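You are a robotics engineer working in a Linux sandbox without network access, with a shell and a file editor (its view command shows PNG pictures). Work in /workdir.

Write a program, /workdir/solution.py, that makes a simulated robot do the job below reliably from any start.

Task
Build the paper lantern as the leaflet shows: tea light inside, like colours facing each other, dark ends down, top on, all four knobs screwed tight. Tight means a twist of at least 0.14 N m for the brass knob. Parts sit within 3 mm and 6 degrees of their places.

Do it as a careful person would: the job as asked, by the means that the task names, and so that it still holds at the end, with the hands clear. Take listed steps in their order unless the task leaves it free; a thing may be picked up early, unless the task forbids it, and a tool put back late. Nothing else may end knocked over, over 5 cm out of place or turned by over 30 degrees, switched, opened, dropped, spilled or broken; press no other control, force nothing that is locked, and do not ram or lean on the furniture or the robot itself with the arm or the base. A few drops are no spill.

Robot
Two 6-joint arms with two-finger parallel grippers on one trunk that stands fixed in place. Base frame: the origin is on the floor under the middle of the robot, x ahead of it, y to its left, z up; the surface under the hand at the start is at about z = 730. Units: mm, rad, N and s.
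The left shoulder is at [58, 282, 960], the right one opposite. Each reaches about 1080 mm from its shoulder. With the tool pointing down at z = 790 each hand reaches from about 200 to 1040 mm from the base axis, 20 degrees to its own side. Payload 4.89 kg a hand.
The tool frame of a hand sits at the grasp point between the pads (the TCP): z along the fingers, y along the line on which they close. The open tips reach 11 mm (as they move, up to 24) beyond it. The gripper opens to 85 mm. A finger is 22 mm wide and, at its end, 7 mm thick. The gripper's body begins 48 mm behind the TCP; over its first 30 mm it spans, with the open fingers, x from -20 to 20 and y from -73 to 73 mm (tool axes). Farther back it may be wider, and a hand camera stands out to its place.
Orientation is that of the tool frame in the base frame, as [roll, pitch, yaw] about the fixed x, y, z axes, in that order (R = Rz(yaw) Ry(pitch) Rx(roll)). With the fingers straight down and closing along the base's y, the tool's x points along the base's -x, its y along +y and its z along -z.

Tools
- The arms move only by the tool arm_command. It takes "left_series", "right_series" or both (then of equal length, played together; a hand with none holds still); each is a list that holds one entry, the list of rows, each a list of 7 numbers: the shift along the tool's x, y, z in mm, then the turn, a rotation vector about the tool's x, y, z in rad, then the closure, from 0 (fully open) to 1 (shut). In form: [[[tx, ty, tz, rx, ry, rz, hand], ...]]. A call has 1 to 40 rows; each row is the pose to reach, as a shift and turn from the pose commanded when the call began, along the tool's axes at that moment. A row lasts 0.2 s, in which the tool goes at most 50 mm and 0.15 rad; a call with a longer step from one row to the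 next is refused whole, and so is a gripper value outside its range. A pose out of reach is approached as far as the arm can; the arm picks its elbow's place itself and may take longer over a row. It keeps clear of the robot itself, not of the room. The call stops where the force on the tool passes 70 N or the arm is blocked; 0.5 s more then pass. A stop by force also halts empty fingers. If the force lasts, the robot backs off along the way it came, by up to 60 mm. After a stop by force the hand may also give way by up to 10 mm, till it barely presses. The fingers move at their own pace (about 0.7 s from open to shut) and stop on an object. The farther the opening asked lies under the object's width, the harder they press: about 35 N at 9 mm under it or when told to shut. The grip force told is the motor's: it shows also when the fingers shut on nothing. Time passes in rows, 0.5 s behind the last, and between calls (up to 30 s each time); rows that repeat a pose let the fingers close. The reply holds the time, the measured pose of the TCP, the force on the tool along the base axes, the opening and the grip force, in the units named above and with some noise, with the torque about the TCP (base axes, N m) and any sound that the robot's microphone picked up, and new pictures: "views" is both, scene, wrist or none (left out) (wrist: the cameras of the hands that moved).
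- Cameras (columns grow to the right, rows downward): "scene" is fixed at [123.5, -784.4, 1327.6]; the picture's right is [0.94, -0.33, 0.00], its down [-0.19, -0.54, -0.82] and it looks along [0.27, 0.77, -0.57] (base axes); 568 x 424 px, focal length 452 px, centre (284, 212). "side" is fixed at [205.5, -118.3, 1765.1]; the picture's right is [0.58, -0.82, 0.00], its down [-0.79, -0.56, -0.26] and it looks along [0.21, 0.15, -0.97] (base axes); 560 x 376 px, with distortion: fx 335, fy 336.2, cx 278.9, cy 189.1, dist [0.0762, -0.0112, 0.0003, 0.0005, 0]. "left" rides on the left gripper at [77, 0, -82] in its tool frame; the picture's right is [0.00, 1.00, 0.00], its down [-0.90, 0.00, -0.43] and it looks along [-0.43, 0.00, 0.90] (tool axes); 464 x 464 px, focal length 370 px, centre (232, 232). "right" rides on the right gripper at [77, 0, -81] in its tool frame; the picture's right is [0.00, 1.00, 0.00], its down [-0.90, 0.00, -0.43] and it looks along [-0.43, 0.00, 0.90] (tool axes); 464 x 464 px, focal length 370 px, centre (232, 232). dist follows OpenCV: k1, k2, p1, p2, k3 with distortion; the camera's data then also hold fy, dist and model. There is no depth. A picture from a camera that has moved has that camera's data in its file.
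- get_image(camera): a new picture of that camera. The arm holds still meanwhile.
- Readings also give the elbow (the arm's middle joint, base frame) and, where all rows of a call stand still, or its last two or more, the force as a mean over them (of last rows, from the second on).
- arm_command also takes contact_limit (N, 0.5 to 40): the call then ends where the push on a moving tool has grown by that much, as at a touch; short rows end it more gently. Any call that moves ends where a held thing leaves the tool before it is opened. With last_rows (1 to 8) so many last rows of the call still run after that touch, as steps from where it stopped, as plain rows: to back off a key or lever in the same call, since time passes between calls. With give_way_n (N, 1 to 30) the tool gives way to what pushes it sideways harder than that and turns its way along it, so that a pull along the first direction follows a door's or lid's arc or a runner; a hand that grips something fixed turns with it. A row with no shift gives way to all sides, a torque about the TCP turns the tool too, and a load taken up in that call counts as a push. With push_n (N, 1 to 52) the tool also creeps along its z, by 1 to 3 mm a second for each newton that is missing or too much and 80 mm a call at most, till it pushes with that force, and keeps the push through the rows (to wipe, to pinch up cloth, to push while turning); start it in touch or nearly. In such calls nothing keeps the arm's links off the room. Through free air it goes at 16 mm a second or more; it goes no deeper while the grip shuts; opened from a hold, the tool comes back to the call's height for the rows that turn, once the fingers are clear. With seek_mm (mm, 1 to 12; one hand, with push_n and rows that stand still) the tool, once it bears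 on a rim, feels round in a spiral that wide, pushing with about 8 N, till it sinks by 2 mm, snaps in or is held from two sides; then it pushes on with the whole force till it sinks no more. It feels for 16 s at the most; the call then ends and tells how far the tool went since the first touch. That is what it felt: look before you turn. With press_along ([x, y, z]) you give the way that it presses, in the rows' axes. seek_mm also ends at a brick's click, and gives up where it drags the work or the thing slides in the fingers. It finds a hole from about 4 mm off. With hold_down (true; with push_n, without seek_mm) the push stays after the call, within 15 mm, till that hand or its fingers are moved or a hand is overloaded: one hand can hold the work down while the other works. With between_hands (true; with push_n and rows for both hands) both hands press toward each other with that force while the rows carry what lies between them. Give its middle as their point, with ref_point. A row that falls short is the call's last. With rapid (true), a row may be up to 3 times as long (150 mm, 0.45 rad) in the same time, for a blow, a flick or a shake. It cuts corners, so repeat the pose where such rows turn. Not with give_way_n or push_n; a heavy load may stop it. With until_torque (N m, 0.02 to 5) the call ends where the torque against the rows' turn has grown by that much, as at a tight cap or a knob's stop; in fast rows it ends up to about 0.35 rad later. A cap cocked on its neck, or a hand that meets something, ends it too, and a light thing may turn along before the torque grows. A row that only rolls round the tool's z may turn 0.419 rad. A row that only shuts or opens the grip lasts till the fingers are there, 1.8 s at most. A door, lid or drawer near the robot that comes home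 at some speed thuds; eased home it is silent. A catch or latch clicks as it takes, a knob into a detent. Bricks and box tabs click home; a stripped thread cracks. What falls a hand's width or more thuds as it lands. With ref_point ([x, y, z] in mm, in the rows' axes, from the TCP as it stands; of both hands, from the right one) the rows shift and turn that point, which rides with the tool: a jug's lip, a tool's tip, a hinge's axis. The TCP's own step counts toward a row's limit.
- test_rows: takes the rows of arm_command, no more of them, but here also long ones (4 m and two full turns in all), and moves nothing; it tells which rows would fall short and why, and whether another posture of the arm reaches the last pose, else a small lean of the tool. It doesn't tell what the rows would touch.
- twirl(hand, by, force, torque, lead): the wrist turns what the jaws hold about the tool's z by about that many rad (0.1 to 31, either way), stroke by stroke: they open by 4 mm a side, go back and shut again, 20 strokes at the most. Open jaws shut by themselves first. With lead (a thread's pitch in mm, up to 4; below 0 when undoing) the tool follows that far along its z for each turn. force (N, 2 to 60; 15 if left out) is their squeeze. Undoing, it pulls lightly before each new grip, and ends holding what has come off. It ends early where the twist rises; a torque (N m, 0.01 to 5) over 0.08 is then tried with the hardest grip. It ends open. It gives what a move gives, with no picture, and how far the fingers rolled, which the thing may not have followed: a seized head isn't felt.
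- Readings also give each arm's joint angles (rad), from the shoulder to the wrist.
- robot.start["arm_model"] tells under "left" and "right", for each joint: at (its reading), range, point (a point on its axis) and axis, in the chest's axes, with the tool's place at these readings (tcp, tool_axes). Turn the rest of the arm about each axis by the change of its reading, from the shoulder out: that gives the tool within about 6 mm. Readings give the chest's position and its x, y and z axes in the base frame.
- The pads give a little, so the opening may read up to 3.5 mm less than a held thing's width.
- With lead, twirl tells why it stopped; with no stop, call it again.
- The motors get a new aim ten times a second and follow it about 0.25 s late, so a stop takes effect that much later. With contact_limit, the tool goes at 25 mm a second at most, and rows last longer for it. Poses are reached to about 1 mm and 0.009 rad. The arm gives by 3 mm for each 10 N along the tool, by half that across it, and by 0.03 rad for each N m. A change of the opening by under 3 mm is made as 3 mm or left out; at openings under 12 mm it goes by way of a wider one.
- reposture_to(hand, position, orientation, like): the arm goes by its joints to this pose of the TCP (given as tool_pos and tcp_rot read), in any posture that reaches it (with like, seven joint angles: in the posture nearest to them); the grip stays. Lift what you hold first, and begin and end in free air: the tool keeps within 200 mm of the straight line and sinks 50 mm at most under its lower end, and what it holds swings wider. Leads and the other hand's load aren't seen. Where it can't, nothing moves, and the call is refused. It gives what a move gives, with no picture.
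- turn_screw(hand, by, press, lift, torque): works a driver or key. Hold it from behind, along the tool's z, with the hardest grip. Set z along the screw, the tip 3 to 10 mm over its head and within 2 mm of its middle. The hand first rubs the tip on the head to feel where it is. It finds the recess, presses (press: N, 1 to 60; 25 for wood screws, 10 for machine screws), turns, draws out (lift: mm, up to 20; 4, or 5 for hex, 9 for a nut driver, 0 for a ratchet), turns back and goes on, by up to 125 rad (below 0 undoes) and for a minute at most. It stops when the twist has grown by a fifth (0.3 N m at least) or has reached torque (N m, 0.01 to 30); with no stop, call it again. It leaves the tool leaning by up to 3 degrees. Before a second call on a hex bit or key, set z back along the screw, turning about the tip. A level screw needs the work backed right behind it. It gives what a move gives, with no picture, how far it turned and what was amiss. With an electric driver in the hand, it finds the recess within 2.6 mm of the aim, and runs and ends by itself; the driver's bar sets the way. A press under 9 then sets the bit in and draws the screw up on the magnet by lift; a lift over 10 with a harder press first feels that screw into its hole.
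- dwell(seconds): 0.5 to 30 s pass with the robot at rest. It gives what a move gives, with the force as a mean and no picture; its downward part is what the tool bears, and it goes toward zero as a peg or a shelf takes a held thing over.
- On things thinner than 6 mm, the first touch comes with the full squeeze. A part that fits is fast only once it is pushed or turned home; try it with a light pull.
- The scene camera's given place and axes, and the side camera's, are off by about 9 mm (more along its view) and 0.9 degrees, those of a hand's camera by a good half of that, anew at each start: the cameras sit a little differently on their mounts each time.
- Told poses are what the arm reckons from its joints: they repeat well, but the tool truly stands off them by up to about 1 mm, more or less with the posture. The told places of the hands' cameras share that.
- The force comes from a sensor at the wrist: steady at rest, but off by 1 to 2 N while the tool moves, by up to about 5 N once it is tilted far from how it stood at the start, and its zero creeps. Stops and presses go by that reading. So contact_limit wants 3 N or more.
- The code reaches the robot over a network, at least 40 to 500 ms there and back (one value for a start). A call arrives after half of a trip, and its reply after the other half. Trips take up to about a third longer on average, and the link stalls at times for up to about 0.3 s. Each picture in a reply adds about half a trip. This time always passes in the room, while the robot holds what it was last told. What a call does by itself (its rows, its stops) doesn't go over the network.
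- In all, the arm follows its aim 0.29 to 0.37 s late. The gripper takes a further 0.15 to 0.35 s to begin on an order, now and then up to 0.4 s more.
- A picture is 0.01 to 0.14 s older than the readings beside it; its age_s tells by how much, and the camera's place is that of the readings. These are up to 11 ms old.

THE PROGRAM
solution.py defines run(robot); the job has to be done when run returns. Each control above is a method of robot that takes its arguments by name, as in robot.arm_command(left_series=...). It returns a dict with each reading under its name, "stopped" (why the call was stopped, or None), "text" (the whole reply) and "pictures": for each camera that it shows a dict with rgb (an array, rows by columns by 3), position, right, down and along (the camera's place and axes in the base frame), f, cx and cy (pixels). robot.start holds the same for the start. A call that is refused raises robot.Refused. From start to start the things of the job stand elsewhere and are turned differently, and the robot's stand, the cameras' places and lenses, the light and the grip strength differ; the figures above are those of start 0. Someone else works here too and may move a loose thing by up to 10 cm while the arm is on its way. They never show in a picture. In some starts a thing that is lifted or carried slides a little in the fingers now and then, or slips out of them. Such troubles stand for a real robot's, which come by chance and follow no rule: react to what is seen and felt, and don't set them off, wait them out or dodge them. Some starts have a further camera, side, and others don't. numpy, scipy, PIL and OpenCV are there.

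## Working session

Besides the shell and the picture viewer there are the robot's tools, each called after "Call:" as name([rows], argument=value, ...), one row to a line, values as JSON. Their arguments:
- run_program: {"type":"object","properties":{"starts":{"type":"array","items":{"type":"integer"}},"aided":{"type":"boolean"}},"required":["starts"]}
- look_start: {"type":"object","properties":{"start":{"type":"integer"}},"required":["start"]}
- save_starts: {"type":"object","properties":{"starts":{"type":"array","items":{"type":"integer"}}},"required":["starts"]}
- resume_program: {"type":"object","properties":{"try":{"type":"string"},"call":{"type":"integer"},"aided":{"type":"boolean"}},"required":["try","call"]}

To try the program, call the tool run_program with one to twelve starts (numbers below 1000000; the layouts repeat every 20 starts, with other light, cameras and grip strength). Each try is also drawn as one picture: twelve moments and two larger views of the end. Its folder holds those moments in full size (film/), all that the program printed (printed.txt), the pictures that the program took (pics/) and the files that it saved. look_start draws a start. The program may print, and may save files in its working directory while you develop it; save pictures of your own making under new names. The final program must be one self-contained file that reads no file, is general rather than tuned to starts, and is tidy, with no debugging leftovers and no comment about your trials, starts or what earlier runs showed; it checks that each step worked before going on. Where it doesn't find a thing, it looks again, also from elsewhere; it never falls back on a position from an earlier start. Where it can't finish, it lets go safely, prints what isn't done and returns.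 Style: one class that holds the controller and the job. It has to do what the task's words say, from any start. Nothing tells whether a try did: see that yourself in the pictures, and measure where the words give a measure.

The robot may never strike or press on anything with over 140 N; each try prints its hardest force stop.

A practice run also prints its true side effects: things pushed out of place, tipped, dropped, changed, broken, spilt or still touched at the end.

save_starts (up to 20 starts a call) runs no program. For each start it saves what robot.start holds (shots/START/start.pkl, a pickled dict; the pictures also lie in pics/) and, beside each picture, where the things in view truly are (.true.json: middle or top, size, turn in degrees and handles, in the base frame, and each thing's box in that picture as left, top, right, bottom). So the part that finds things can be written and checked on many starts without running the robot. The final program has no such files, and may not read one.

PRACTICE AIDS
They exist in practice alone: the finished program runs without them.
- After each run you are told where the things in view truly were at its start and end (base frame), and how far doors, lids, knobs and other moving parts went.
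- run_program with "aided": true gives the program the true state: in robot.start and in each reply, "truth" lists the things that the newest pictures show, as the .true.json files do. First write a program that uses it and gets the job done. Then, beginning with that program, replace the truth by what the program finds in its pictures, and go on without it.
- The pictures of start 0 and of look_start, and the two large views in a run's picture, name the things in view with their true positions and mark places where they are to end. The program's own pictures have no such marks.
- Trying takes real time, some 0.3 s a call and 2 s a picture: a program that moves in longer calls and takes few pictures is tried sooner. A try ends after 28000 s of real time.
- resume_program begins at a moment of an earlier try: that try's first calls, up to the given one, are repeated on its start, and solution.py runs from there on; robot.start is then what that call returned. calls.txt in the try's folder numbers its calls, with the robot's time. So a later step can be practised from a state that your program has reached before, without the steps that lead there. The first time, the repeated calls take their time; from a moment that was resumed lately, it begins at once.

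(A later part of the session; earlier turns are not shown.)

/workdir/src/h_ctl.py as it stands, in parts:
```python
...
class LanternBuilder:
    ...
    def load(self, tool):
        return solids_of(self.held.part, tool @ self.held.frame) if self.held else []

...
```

```bash
cd /workdir && cat devtail.py dev.py lg.sh; cat x2.py; cat h8.py
```

```text
import pickle as _pk, traceback as _tb, time as _time, zlib as _zl
np.set_printoptions(precision=2, suppress=True, linewidth=200)
_log = open('log.txt', 'w')
def L(*a):
    print(*a, file=_log); _log.flush()
#CONFIG
class Proxy:
    """forces drops at a chosen path length of a carry (practice only)"""
    def __init__(self, robot): self.r=robot; self.left=None; self.rng=np.random.default_rng(_zl.crc32(np.asarray(robot.start['pictures']['left']['rgb']).tobytes())+SEED)
    def __getattr__(self, n): return getattr(self.r, n)
    def arm_command(self, **k):
        key=[x for x in k if x.endswith('_series')][0]; rows=k[key][0]
        if self.left is not None and self.dev.held and self.dev.held.part in self.parts:
            p=np.vstack([np.zeros(3),np.array(rows)[:,:3]]); d=np.cumsum(length(np.diff(p,axis=0)))
            if d[-1]>self.left and self.dev.height_ok():
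                i=int(np.searchsorted(d,self.left)); self.left=None; op=1-(self.dev.held.part.width+14)/85
                rows=[list(r) for r in rows[:i+2]]
                for r in rows[max(i-2,0):]: r[6]=op
                k[key]=[rows]; self.r.arm_command(**k)
                self.r.arm_command(**{key:[[[0,0,0,0,0,0,op]]*2]})
                r=dict(self.r.arm_command(**{key:[[[0,0,0,0,0,0,1]]*3]})); r['stopped']='forced: left the tool'; return r
            self.left-=d[-1]
        return self.r.arm_command(**k)
class Dev(LanternBuilder):
    n_shot = 0; drops={}; truth=None
    def __init__(self, robot):
        p=Proxy(robot); p.dev=self; super().__init__(p)
    def height_ok(self): return 'slide_home' not in self.where()
    def where(self):
        n=[f.name for f in _tb.extract_stack()[:-2] if f.name in vars(LanternBuilder) and f.name not in ('build','persist','carry_out','drive','feel','fetch','enter')]
        return '/'.join(dict.fromkeys(n))
    def shoot(self):
        hand=self.arm.hand
        r = self.robot.get_image(camera=hand); picture = r["pictures"][hand]
        self.truth = r.get('truth')
        _pk.dump(dict(pic=picture, tool=self.tool(), opening=self.opening(), mount=self.arm.mount, hand=hand, tag=self.where(), truth=self.truth, lost=self.lost,
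                      things=[(t.part.name,t.frame,t.colour) for t in self.things], built=[(p.name,f) for p,f in self.built], step=getattr(self,'step_name',None),
                      lantern=self.lantern, nbuilt=len(self.built), table=self.arm.table, held=self.held and (self.held.part.name, self.held.frame)), open(f's{self.n_shot:03d}.pkl','wb'))
        L(f'  shot {self.n_shot} {self.where()} t={self.reply["t"]}', self.tool()[:3,3].round(), f'{hand_yaw(self.tool()):.2f}')
        self.n_shot += 1
        return make_shot(picture, self.tool(), self.opening(), self.arm.mount)
    def drive(self, *g, **k):
        try: return super().drive(*g, **k)
        finally:
            r=self.reply; h=self.arm.hand
            if r['stopped'] or r.get('heard') or 'out of reach' in r['text']:
                L(f'    stop {self.where()} t={r["t"]}', self.tool()[:3,3], 'goal', g[-1][:3,3].round(1), 'F', r[h+'_contact_force'], 'w', self.opening(), 'touch' if 'changed by' in (r['stopped'] or '') else (r['stopped'] or 'REACH?')[:90], r.get('heard') or '')
    def all_truth(self):
        tr={}
        for cam in ('scene','side',self.arm.hand):
            try:
                for x in self.robot.get_image(camera=cam).get('truth') or []: tr[(x['name'],tuple(x['centre']))]=x
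            except Exception as e: pass
        return list(tr.values())
    def carry_out(self, step):
        L('STEP', step.part.name, step.colour, 't', self.reply['t'], 'cpu', round(_time.process_time())); self.step_name=(step.part.name,step.colour)
        p=self.robot; p.left=None; name=step.part.name
        if not step.begun and p.rng.random()<DROP.get(name,0) and self.drops.get(name,0)<MAXDROP:
            p.parts=[step.part]; p.left=p.rng.uniform(*{'tea light':(40,480),'post':(50,400),'panel':(60,430),'top':(40,380),'knob':(40,600)}[name]); L('  force drop at',round(p.left))
        try: return super().carry_out(step)
        except Trouble as t:
            L('TROUBLE', t)
            if 'slipped' in str(t):
                self.drops[name]=self.drops.get(name,0)+1
                at=self.tool()[:3,3]; ph='/'.join(dict.fromkeys(f.name for f in _tb.extract_tb(t.__traceback__) if f.name not in ('carry_out','drive','feel')))
                self.robot.dwell(seconds=1)
                mine=[x for x in self.all_truth() if name in x['name'] and 'holder' not in x['name'] and (x['tilt']>2 or name in ('tea light','top'))]
                L('DROP', name, ph, 'tool', at.round(), 'base', self.lantern[:2,3].round(), [(x['centre'],x['tilt'],x['yaw']) for x in mine])
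                if DATASET:
                    self.back_off(); self.look_around(np.array((*at[:2],self.arm.table+20)),380,4)
                    return
            raise
    def sight_load(self, shot):
        before=self.held.frame
        super().sight_load(shot); d=inverse(before)@self.held.frame
        tr=''
        if self.truth:
            P=self.held.part; hh={'tea light':18,'top':23}.get(P.name,P.height/2); c=apply(shot.tool@before,(0,0,hh))
            t=min(self.truth,key=lambda t:length(np.array(t['centre'])-c))
            tr=('TRUE', ((shot.tool@before)[:3,:3].T@(np.array(t['centre'])-c-(0,0,730-self.arm.table))).round(1), 'tilt', t['tilt'])
        L('    load', self.held.part.name[-5:], d[:3,3].round(1), (1000*turn_of(d)).round(), *tr)
    def sight_lantern(self, shot):
        before=self.lantern; r = super().sight_lantern(shot); d=inverse(before)@self.lantern
        L('    lantern', r, d[:2,3], round(1000*yaw_of(d),1), f'sup {support(shot, assembly(self.built), self.lantern, self.load(shot.tool)):.2f}'); return r
    def pick(self, thing, g):
        L('    pick', thing.frame[:3,3].round(1), 'axis', thing.frame[:3,2], 'tool', g.tool[:3,3].round(1), g.tool[:3,2], f'yaw {hand_yaw(g.tool):.2f} lean {g.lean:.2f} room {g.room:.1f} bite {g.bite:.1f}', g.direct); super().pick(thing, g)
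    def release(self):
        if self.held and 'slide_home' in self.where(): L(f'    home foot {(self.tool()@self.held.frame)[2,3]-self.arm.table:.1f}')
        super().release()
    def screw_tight(self):
        z=self.tool()[2,3]; super().screw_tight(); L(f'    screwed from {z:.1f} to {self.tool()[2,3]-45:.1f}', 't', self.reply['t'])
    def sight_seat(self, step):
        global fit
        _fit=fit; out=[]
        def f(*a, **k):
            r=_fit(*a,**k)
            if getattr(a[1],'name','')==step.part.name: out.append(f'{r.frame[2,3]-self.seat_of(step)[2,3]:.1f}:{r.support:.2f}')
            return r
        fit=f
        try: h=super().sight_seat(step); L('    seat', h if h is None else round(h,1), *out[:6]); return h
        finally: fit=_fit
_examine=examine
def examine(shots, part, frame, screens=()):
    r=_examine(shots, part, frame, screens); L('    examine', (r.frame[:3,3]-frame[:3,3]).round(1), f'sup {r.support:.2f}', [round(float(support(s,part,r.frame,screens)),2) for s in shots]); return r
_leaflet=leaflet
def leaflet(): return [s for s in _leaflet() if s.part.name not in SKIP]
def run(robot):
    Dev(robot).build()
import pickle, glob, cv2, numpy as np, sys, time
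from scipy.spatial.transform import Rotation
def load_src(*names):
    g={}
    exec('\n'.join(open(f).read() for f in sorted(glob.glob('/workdir/src/[a-g]_*.py'))), g)
    return g
G=load_src(); globals().update({k:v for k,v in G.items() if not k.startswith('__')})
np.set_printoptions(precision=3, suppress=True, linewidth=170)
def tool_of(r,h):
    T=np.eye(4); T[:3,:3]=Rotation.from_euler('xyz',r[h+'_tcp_rot']).as_matrix(); T[:3,3]=r[h+'_tool_pos']; return T
def old_shot(path,h='right',fix=np.eye(4)):
    r,pic=pickle.load(open(path,'rb'))
    return make_shot(pic,tool_of(r,h),r[h+'_grip_width'],fix)
def draw(shot, items, sc=2, crop=None):
    im=cv2.resize(np.clip(shot.rgb,0,255).astype(np.uint8)[:,:,::-1],None,fx=sc,fy=sc,interpolation=cv2.INTER_CUBIC)
    allp=[]
    for it in items:
        part,frame=it[:2]; screens=it[2] if len(it)>2 else ()
        m=match_edges(shot,part,frame,1.5,screens)
        if not len(m.weight): continue
        px=project(shot,apply(frame,m.points)); allp.append(px)
        for p,w,o in zip(px,m.weight,m.offset):
            cv2.circle(im,tuple(int(v) for v in ((p+0.5)*sc-0.5)*16),12,(0,255,0) if w>0.3 and abs(o)<0.9 else (0,0,255),-1,cv2.LINE_AA,4)
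    if crop and allp:
        c=(np.vstack(allp).min(0)+np.vstack(allp).max(0))/2*sc
        im=cv2.getRectSubPix(im,(crop,crop),tuple(map(float,np.round(c)+0.5)))
    return im
def sheet(ims,cols,path='/workdir/v/a.png'):
    H=max(i.shape[0] for i in ims);W=max(i.shape[1] for i in ims)
    ims=[cv2.copyMakeBorder(i,0,H-i.shape[0],0,W-i.shape[1],0) for i in ims]
    while len(ims)%cols: ims.append(ims[0]*0)
    cv2.imwrite(path,np.vstack([np.hstack(ims[i:i+cols]) for i in range(0,len(ims),cols)]))
def ortho(shot,frame,half,res):
    g=np.arange(-half,half,res)+res/2
    P=np.stack([*np.meshgrid(g,-g),np.zeros((len(g),len(g)))],-1)
    return cv2.remap(shot.rgb,project(shot,apply(frame,P)).astype(np.float32),None,cv2.INTER_CUBIC).clip(0,255).astype(np.uint8)[:,:,::-1].copy()
def load_shot(f):
    k=pickle.load(open(f,'rb'))
    mount=k['mount'] if 'mount' in k else inverse(k['tool'])@camera_pose(k['pic'])@k['fix']
    s=make_shot(k['pic'],k['tool'],k['opening'],mount); s.meta=k; s.name=f; return s
def load_run(d): return [load_shot(f) for f in sorted(glob.glob(d+'/s[0-9]*.pkl'))]
def builder_from(shot):
    """An offline controller in the state that a dev shot recorded."""
    exec("".join(open(f).read() for f in sorted(glob.glob("/workdir/src/[h-z]_*.py"))), G)
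    B=G['LanternBuilder']; b=B.__new__(B); k=shot.meta
    P={p.name:p for p in (BASE,LIGHT,POST,PANEL,TOP,KNOB,HOLDER,RACK)}
    b.arm=Record(hand=k['hand'],aim=k['tool'],closure=0,table=k['table'],mount=k['mount'])
    b.lantern=k['lantern']; b.built=[(P[n],f) for n,f in k['built']]
    b.things=[loose(P[n],f,c) for n,f,c in k['things']]; b.held=None; b.lost=k.get('lost')
    b.can_reach=lambda goal: True
    return b
#!/bin/bash
# usage: lg.sh run from_pattern n
sed 's/  */ /g; s/\[ /[/g; s/\. *\]/]/g; s/\. / /g' runs/$1/log.txt | grep -v calibrate | awk -v pat="$2" '$0~pat{p=1} p' | head -${3:-40} | cut -c1-${4:-190}
def run(robot):
    b=restored(robot,'/workdir/runs/022_start1/s012.pkl')
    def rackwall():
        r=[x for x in robot.get_image(camera='scene')['truth'] if 'panel holder' in x['name']][0]
        return upright(*r['centre'][:2],b.arm.table,np.radians(r['yaw']))@shift(-65,0,0)@spin(z=np.pi), r['centre']
    for side,feed,top in ((-1,0.2,20),(-1,0.2,20),(-1,0.2,20)):
        wall0,rc=rackwall(); near=apply(wall0,(80,0,0))
        t=flat_truth(b,near); c=t['centre']; along=apply(inverse(wall0),c)[1]; wall=wall0@shift(0,along,0)
        u0=apply(inverse(wall),c)[0]+52; L('start',feed,c,t['tilt'],t['yaw'],round(u0,1),'rack',rc)
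        w=40; b.arm.closure=1-w/85
        # B is the finger on the tool's side*y; the tool's +x faces the wall at yaw 0
        def rot(yaw,roll): return spin(z=-side*yaw)@spin(x=-side*roll)@spin(y=np.pi)
        cornerA=shift(-11,side*(w/2+4.5),-tip_depth(w))
        def edgeB(s): return shift(-11,-side*w/2,s-tip_depth(w))
        def A(u,z,roll=0): return wall@shift(u,-side*w/2,z)@rot(0.07,roll)@cornerA
        def show(tag):
            t=flat_truth(b,near); L(tag,t['centre'],t['tilt'],t['yaw'],b.reply['left_contact_force'],'A',(inverse(wall)@b.tool()@inverse(cornerA))[:3,3],'B',(inverse(wall)@b.tool()@inverse(edgeB(0)))[:3,3]); return t
        b.travel(A(u0+8,12)); b.feel(A(u0+8,-4),3); z0=(inverse(wall)@b.tool()@inverse(cornerA))[2,3]; L('z0',z0)
        b.drive(A(u0+2,z0),step=2,rest=2)
        b.drive(A(102.5,z0),step=2,rest=1); show('at')
        path=[]
        for h in np.arange(2,104*np.sin(np.radians(top)),2.0):
            path.append(A(np.sqrt(104**2-h*h)-1.5-feed*h,z0+h,min(h/60,0.33)))
        b.drive(*path,rest=2); t=show('lifted')
        if t['tilt']<89:
            s=14; p=(inverse(wall)@b.arm.aim@inverse(edgeB(s)))[:3,3]; slid=1.5+feed*h
            def B(u,z,yaw,roll,s=s,v=p[1]): return wall@shift(u,v,z)@rot(yaw,roll)@edgeB(s)
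            u1=np.sqrt(104**2-h*h)-slid
            b.drive(B(u1,h,-0.07,0.33),step=2,rest=2); show('swapped')
            def arc(th): return 104*np.cos(th)-slid-1, 104*np.sin(th)
            b.drive(*[B(*arc(th),-0.07,0.45) for th in np.arange(np.radians(top)+0.05,0.8,0.05)],rest=2); show('45')
            b.drive(*[B(*arc(0.8+0.15*k),k*np.pi/2,0.6,v=p[1]*(1-k)) for k in np.arange(0,1.01,0.1)],rest=2); show('turned')
            panel=wall@shift(1-slid,0,0)@spin(y=0.45)@spin(z=-side*np.pi/2)
            tool=panel@shift(z=94)@spin(y=np.pi)
            b.drive(tool@shift(0,-side*(w/2-1.15),-16),step=4,rest=2); show('flush')
            b.drive(tool@shift(0,-side*(w/2-1.15),0),step=4,rest=2); show('deep')
            b.arm.closure=1-14/85; b.drive(tool@shift(0,-side*3,0),step=3,rest=2); show('narrow')
            b.grip(0); show('closed'); L('w',b.opening(), 'expect', apply(b.tool(),(0,0,42)))
            b.drive(shift(z=20)@b.arm.aim,step=5,rest=2); show('up')
            b.drive(wall@shift(20,0,-19)@inverse(wall)@b.arm.aim,step=5,rest=2)
            b.grip(70); b.drive(b.arm.aim@shift(z=-60),rest=3)
        b.drive(shift(z=40)@b.arm.aim)
from dev import *
from multiprocessing import Pool
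cs=pickle.load(open('cases.pkl','rb'))
P={p.name:p for p in (LIGHT,POST,PANEL,TOP,KNOB)}
def one(i):
    cv2.setNumThreads(1)
    name,fs=cs[i]; shots=[load_shot(f) for f in fs]; b=builder_from(shots[0]); part=P[name]; t=time.time()
    x=b.lantern[0,3]; T=b.arm.table
    solids=b.scenery()+[(shift(),np.array([block(500,900,T,T+400,(x+275+500,0)),block(500,900,T-5,T+1,(x-185-500,0))]))]
    r=find_fallen(shots,part,T,b.lost,200,solids)
    truth=[x for s in shots for x in s.meta['truth'] or [] if name in x['name'] and 'holder' not in x['name']]
    m=apply(r.frame,(0,0,18 if part is LIGHT else part.height/2)); tr=min(truth,key=lambda x:length(np.array(x['centre'])-m)) if truth else None
    ex=[round(float(paleness(s,r.frame,solids)),2) for s in shots] if part is PANEL else [round(float(dark_foot(s,part,r.frame)),2) for s in shots] if part is LIGHT else ''
    txt=f"{i} {name} sc {r.score:.2f} sup {r.support:.2f} n {r.count:.0f} err {length(m-tr['centre']) if tr else -1:.0f} tilt {np.degrees(np.arccos(r.frame[2,2])):.0f}/{tr and tr['tilt']} {ex}"
    im=cv2.resize(draw(shots[0],[(part,r.frame,b.scenery())],1,260),(200,200)); cv2.putText(im,str(i),(5,15),0,0.5,(255,255,255),1)
    return txt,im,(i,r.frame,r.support),time.time()-t
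if __name__=='__main__':
    idx=[i for i,c in enumerate(cs) if c[0] in sys.argv[1].split(',') or str(i) in sys.argv[1].split(',')]
    res=Pool(2).map(one,idx); pickle.dump([r[2] for r in res],open('hunted.pkl','wb'))
    print('\n'.join(r[0] for r in res),np.mean([r[3] for r in res])); sheet([r[1] for r in res],8)
```

View /workdir/start0/pics/000_scene.png

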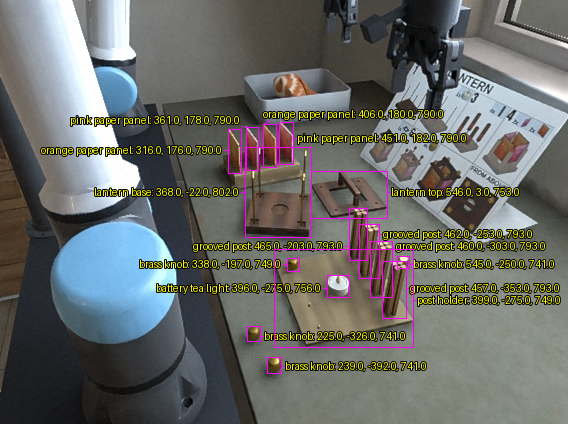

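```bash
cd /workdir && cat x0.py; ls runs | tail -40 | tr '\n' ' '; python3 -c "
import pickle
s=pickle.load(open('shots/0/start.pkl','rb'))
print(s.keys()); print(s['arm_model']['left'])"
```

```text
def flat_truth(b, near):
    t=[x for x in b.robot.get_image(camera='scene').get('truth') or [] if 'paper panel' in x['name']]
    t=min(t,key=lambda x:length(np.array(x['centre'])-near))
    return t
def restored(robot, pkl):
    k=_pk.load(open(pkl,'rb')); b=Dev.__new__(Dev); p=Proxy.__new__(Proxy); p.r=robot; p.left=None; p.dev=b; b.robot=p
    b.reply=robot.dwell(seconds=0.5)
    P={p.name:p for p in (BASE,LIGHT,POST,PANEL,TOP,KNOB,HOLDER,RACK)}
    b.arm=Record(hand=k['hand'],closure=0,table=k['table'],mount=k['mount']); b.arm.aim=b.tool(); b.arms={k['hand']:b.arm}
    b.lantern=k['lantern']; b.built=[(P[n],f) for n,f in k['built']]
    b.things=[loose(P[n],f,c) for n,f,c in k['things']]; b.held=None; b.lost=k.get('lost')
    return b
017_start28 017_start29 017_start30 017_start31 017_start32 017_start33 017_start34 017_start35 017_start36 018_start35 019_start35 020_start24 020_start29 021_start0 021_start1 021_start2 021_start3 021_start5 021_start6 021_start7 021_start8 022_start1 023_start1 024_start1 025_start1 026_start1 027_start1 028_start1 029_start1 030_start1 031_start1 032_start1 033_start10 033_start11 033_start12 033_start14 033_start15 033_start16 033_start17 033_start18 dict_keys(['stopped', 'text', 't', 'left_tool_pos', 'left_tcp_rot', 'left_contact_force', 'left_torque', 'left_grip_width', 'left_grasp_force', 'left_joint angles', 'left_elbow', 'right_tool_pos', 'right_tcp_rot', 'right_contact_force', 'right_torque', 'right_grip_width', 'right_grasp_force', 'right_joint angles', 'right_elbow', 'chest position', 'chest axes', 'pictures', 'arm_model'])
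{'at': [0.01571, 0.19251, 0.0, 1.63572, 1.82928, 1.57062, 0.01606], 'range': [[-2.96706, 2.96706], [-1.65806, 1.95477], [0.0, 0.0], [0.03491, 2.86234], [-1.15192, 4.76475], [-2.96706, 2.96706], [-3.05433, 3.05433]], 'point': [[60.0, 420.0, 0.0], [57.8, 282.0, 0.0], [57.8, 282.0, 0.0], [141.2, 411.7, 417.2], [520.2, 405.8, 317.4], [518.2, 278.8, 317.4], [618.3, 277.2, 217.5]], 'axis': [[0.0, 0.0, -1.0], [0.0157, 0.9999, 0.0], [0.0, 0.0, 0.0], [0.0157, 0.9999, 0.0], [-0.0157, -0.9999, 0.0], [0.9999, -0.0157, 0.0011], [-0.0011, 0.0002, 1.0]], 'slides': [False, False, False, False, False, False, False], 'tcp': [618.5, 277.2, 75.4], 'tool_axes': [[-1.0, -0.0004, -0.0011], [-0.0004, 1.0, -0.0002], [0.0011, -0.0002, -1.0]]}
```

```bash
cd /workdir && for r in 021_start0 021_start2 021_start6 021_start8 033_start11 033_start15 033_start18; do echo "== $r"; cat runs/$r/printed.txt | head -5; sed 's/  */ /g; s/\[ /[/g' runs/$r/log.txt | awk '/STEP knob/{p=1} p' | grep -E "pick|TROUBLE|REACH|DROP" | cut -c1-170 | head -9; done
```

```text
== 021_start0
there is no way to take the knob; trying again
there is no way to take the knob; trying again
there is no way to take the knob; trying again
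there is no way to take the knob; trying again
there is no way to take the knob; trying again
 pick [337.1 -197. 737.8] axis [0. 0. 1.] tool [337.1 -197. 765.8] [0. 0. -1.] yaw 0.52 lean 0.00 room 15.0 bite 9.0 True
TROUBLE the knob slipped out of the fingers
DROP knob enter/line_up/travel tool [398. -275. 903.] base [369. -23.] [([510.0, -207.0, 740.0], 86, -157.0)]
 pick [547.7 -249.1 729.8] axis [0. 0. 1.] tool [547.7 -249.1 757.8] [0. 0. -1.] yaw -0.00 lean 0.00 room 15.0 bite 9.1 True
TROUBLE the knob slipped out of the fingers
DROP knob enter/line_up/travel tool [409. -187. 936.] base [369. -23.] [([510.0, -207.0, 740.0], 86, -157.0), ([409.0, -237.0, 748.0], 86, 21.0)]
TROUBLE there is no way to take the knob
 pick [405.9 -225.8 748.1] axis [0.22 -0.97 0.04] tool [408.3 -236.2 765.6] [0. -0. -1.] yaw 1.04 lean 0.00 room 12.0 bite 8.9 False
TROUBLE there is no way to take the knob
== 021_start2
The lantern is built.
 pick [374.7 -155.1 737.3] axis [0. 0. 1.] tool [374.7 -155.1 765.3] [0. 0. -1.] yaw -0.00 lean 0.00 room 14.2 bite 9.5 True
 stop pick t=677.8 [375.2 -154.8 800.8] goal [374.7 -155.1 801.3] F [-0.3, -0.4, -0.6] w 0.0 stopped in row 8 (right hand): the held thing left the tool; the commanded po
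TROUBLE the knob slipped out of the fingers
DROP knob fetch/pick tool [375. -155. 801.] base [428. -4.] [([387.0, -92.0, 740.0], 86, -12.0)]
 pick [575.5 -240. 729.3] axis [0. 0. 1.] tool [575.5 -240. 757.3] [0. 0. -1.] yaw -0.00 lean 0.00 room 15.0 bite 9.5 True
TROUBLE the knob slipped out of the fingers
DROP knob fetch/travel tool [474. -233. 825.] base [428. -4.] [([387.0, -92.0, 740.0], 86, -12.0)]
 pick [387.6 -80.1 739.1] axis [-0.06 -0.99 0.08] tool [386. -104.9 756.4] [0.04 0.64 -0.76] yaw -1.63 lean -0.79 room 11.4 bite 2.6 False
TROUBLE the knob slipped out of the fingers
== 021_start6
no panel was found; trying again
no panel was found; trying again
no panel was found; trying again
the fingers met something on the way to the panel; trying again
no panel was found; trying again
== 021_start8
the panel is no longer where it was; trying again
no panel was found; trying again
no panel was found; trying again
no panel was found; trying again
no panel was found; trying again
== 033_start11
The lantern is built.
== 033_start15
The lantern is built.
== 033_start18
The lantern is built.
```

```bash
cd /workdir && for r in runs/0{08,09,10,11,12,13,14,15,16,17,18,19,20,21}_*; do [ -f $r/log.txt ] && echo "$r $(tail -1 $r/printed.txt | cut -c1-80) | $(grep -c TROUBLE $r/log.txt) troubles; $(grep -c 'STEP knob' $r/log.txt) knob steps"; done; grep -h "REACH" runs/0*/log.txt | cut -c1-150 | sed 's/  */ /g' | tail -12
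```

```text
runs/014_start21 Not done: tea light, post, post, post, post, panel, panel, panel, panel, top, kn | 0 troubles; 0 knob steps
runs/014_start22 ValueError: operands could not be broadcast together with shapes (48,6) (336,6)  | 0 troubles; 0 knob steps
runs/015_start21 Not done: panel, top, knob, knob, knob, knob | 7 troubles; 0 knob steps
runs/015_start22 Not done: knob, knob, knob, knob | 6 troubles; 6 knob steps
runs/016_start21 The lantern is built. | 0 troubles; 4 knob steps
runs/016_start22 Not done: panel, top, knob, knob, knob, knob | 6 troubles; 0 knob steps
runs/016_start23 Not done: panel, panel, panel, panel, top, knob, knob, knob, knob | 6 troubles; 0 knob steps
runs/016_start25 The lantern is built. | 3 troubles; 7 knob steps
runs/016_start27 Not done: tea light, post, post, post, post, panel, panel, panel, panel, top, kn | 6 troubles; 0 knob steps
runs/016_start28 Not done: post, post, post, panel, panel, panel, panel, top, knob, knob, knob, k | 7 troubles; 0 knob steps
runs/017_start22 Not done: knob, knob, knob, knob | 4 troubles; 3 knob steps
runs/017_start23 Not done: knob | 4 troubles; 7 knob steps
runs/017_start27 Not done: panel, panel, panel, top, knob, knob, knob, knob | 3 troubles; 0 knob steps
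runs/017_start28 Not done: knob, knob, knob | 3 troubles; 4 knob steps
runs/017_start29 The lantern is built. | 0 troubles; 4 knob steps
runs/017_start30 The lantern is built. | 1 troubles; 4 knob steps
runs/017_start31 The lantern is built. | 0 troubles; 4 knob steps
runs/017_start32 Not done: panel, panel, top, knob, knob, knob, knob | 5 troubles; 0 knob steps
runs/017_start33 The lantern is built. | 0 troubles; 4 knob steps
runs/017_start34 The lantern is built. | 2 troubles; 4 knob steps
runs/017_start35 Not done: knob, knob, knob, knob | 5 troubles; 3 knob steps
runs/017_start36 The lantern is built. | 0 troubles; 4 knob steps
runs/020_start24 Not done: knob, knob, knob | 9 troubles; 9 knob steps
runs/020_start29 Not done: knob | 8 troubles; 11 knob steps
runs/021_start0 Not done: knob, knob | 14 troubles; 10 knob steps
runs/021_start1 Not done: panel, top, knob, knob, knob, knob | 10 troubles; 0 knob steps
runs/021_start2 The lantern is built. | 7 troubles; 4 knob steps
runs/021_start3 The lantern is built. | 6 troubles; 5 knob steps
runs/021_start5 Not done: panel, top, knob, knob, knob, knob | 11 troubles; 0 knob steps
runs/021_start6 Not done: panel, top, knob, knob, knob, knob | 11 troubles; 0 knob steps
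runs/021_start7 The lantern is built. | 6 troubles; 4 knob steps
runs/021_start8 Not done: panel, top, knob, knob, knob, knob | 11 troubles; 0 knob steps
 stop t=197.4 [454.9 360.3 821.6] goal [468.2 317.2 815.2] F [0.6, 1.8, 0.3] w 13.9 REACH? 
 stop t=204.3 [456.2 365.5 837. ] goal [455.7 380.3 822.6] F [-0.1, 1.6, 0.8] w 0.0 REACH? 
 stop t=207.7 [456.2 365.5 837. ] goal [424.1 366.9 887.7] F [0.2, 1.8, 0.9] w 70.0 REACH? 
 stop t=234.4 [457.2 353.2 821.8] goal [481.4 316.8 832.1] F [0.1, 2.1, 0.8] w 39.9 REACH? 
 stop t=235.9 [457.2 353.2 821.8] goal [469.6 301.6 836.5] F [-0.2, 2.0, 0.8] w 39.9 REACH? 
 stop t=237.3 [457.2 353.2 821.8] goal [469.2 294.6 822.1] F [0.0, 2.0, 0.7] w 39.9 REACH? 
 stop t=239.4 [457.2 353.2 821.8] goal [469.9 308.9 815.2] F [0.1, 2.1, 0.8] w 13.9 REACH? 
 stop t=243.0 [457.2 353.2 821.8] goal [457.2 353.2 841.8] F [-0.1, 1.9, 0.8] w 0.0 REACH? 
 stop t=244.5 [457.2 353.2 821.8] goal [458.2 373.2 802.8] F [0.0, 2.0, 0.9] w 0.0 REACH? 
 stop t=248.1 [457.2 353.2 821.8] goal [424. 355.3 871.7] F [-0.2, 2.1, 0.8] w 71.0 REACH? 
 stop t=249.1 [457.2 353.2 821.8] goal [457.2 353.2 861.8] F [-0.1, 2.0, 0.7] w 71.0 REACH? 
 stop travel t=221.8 [471.8 367.3 910.5] goal [474.7 411.7 763.6] F [0.9, 0.8, 1.1] w 39.9 REACH? 
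```

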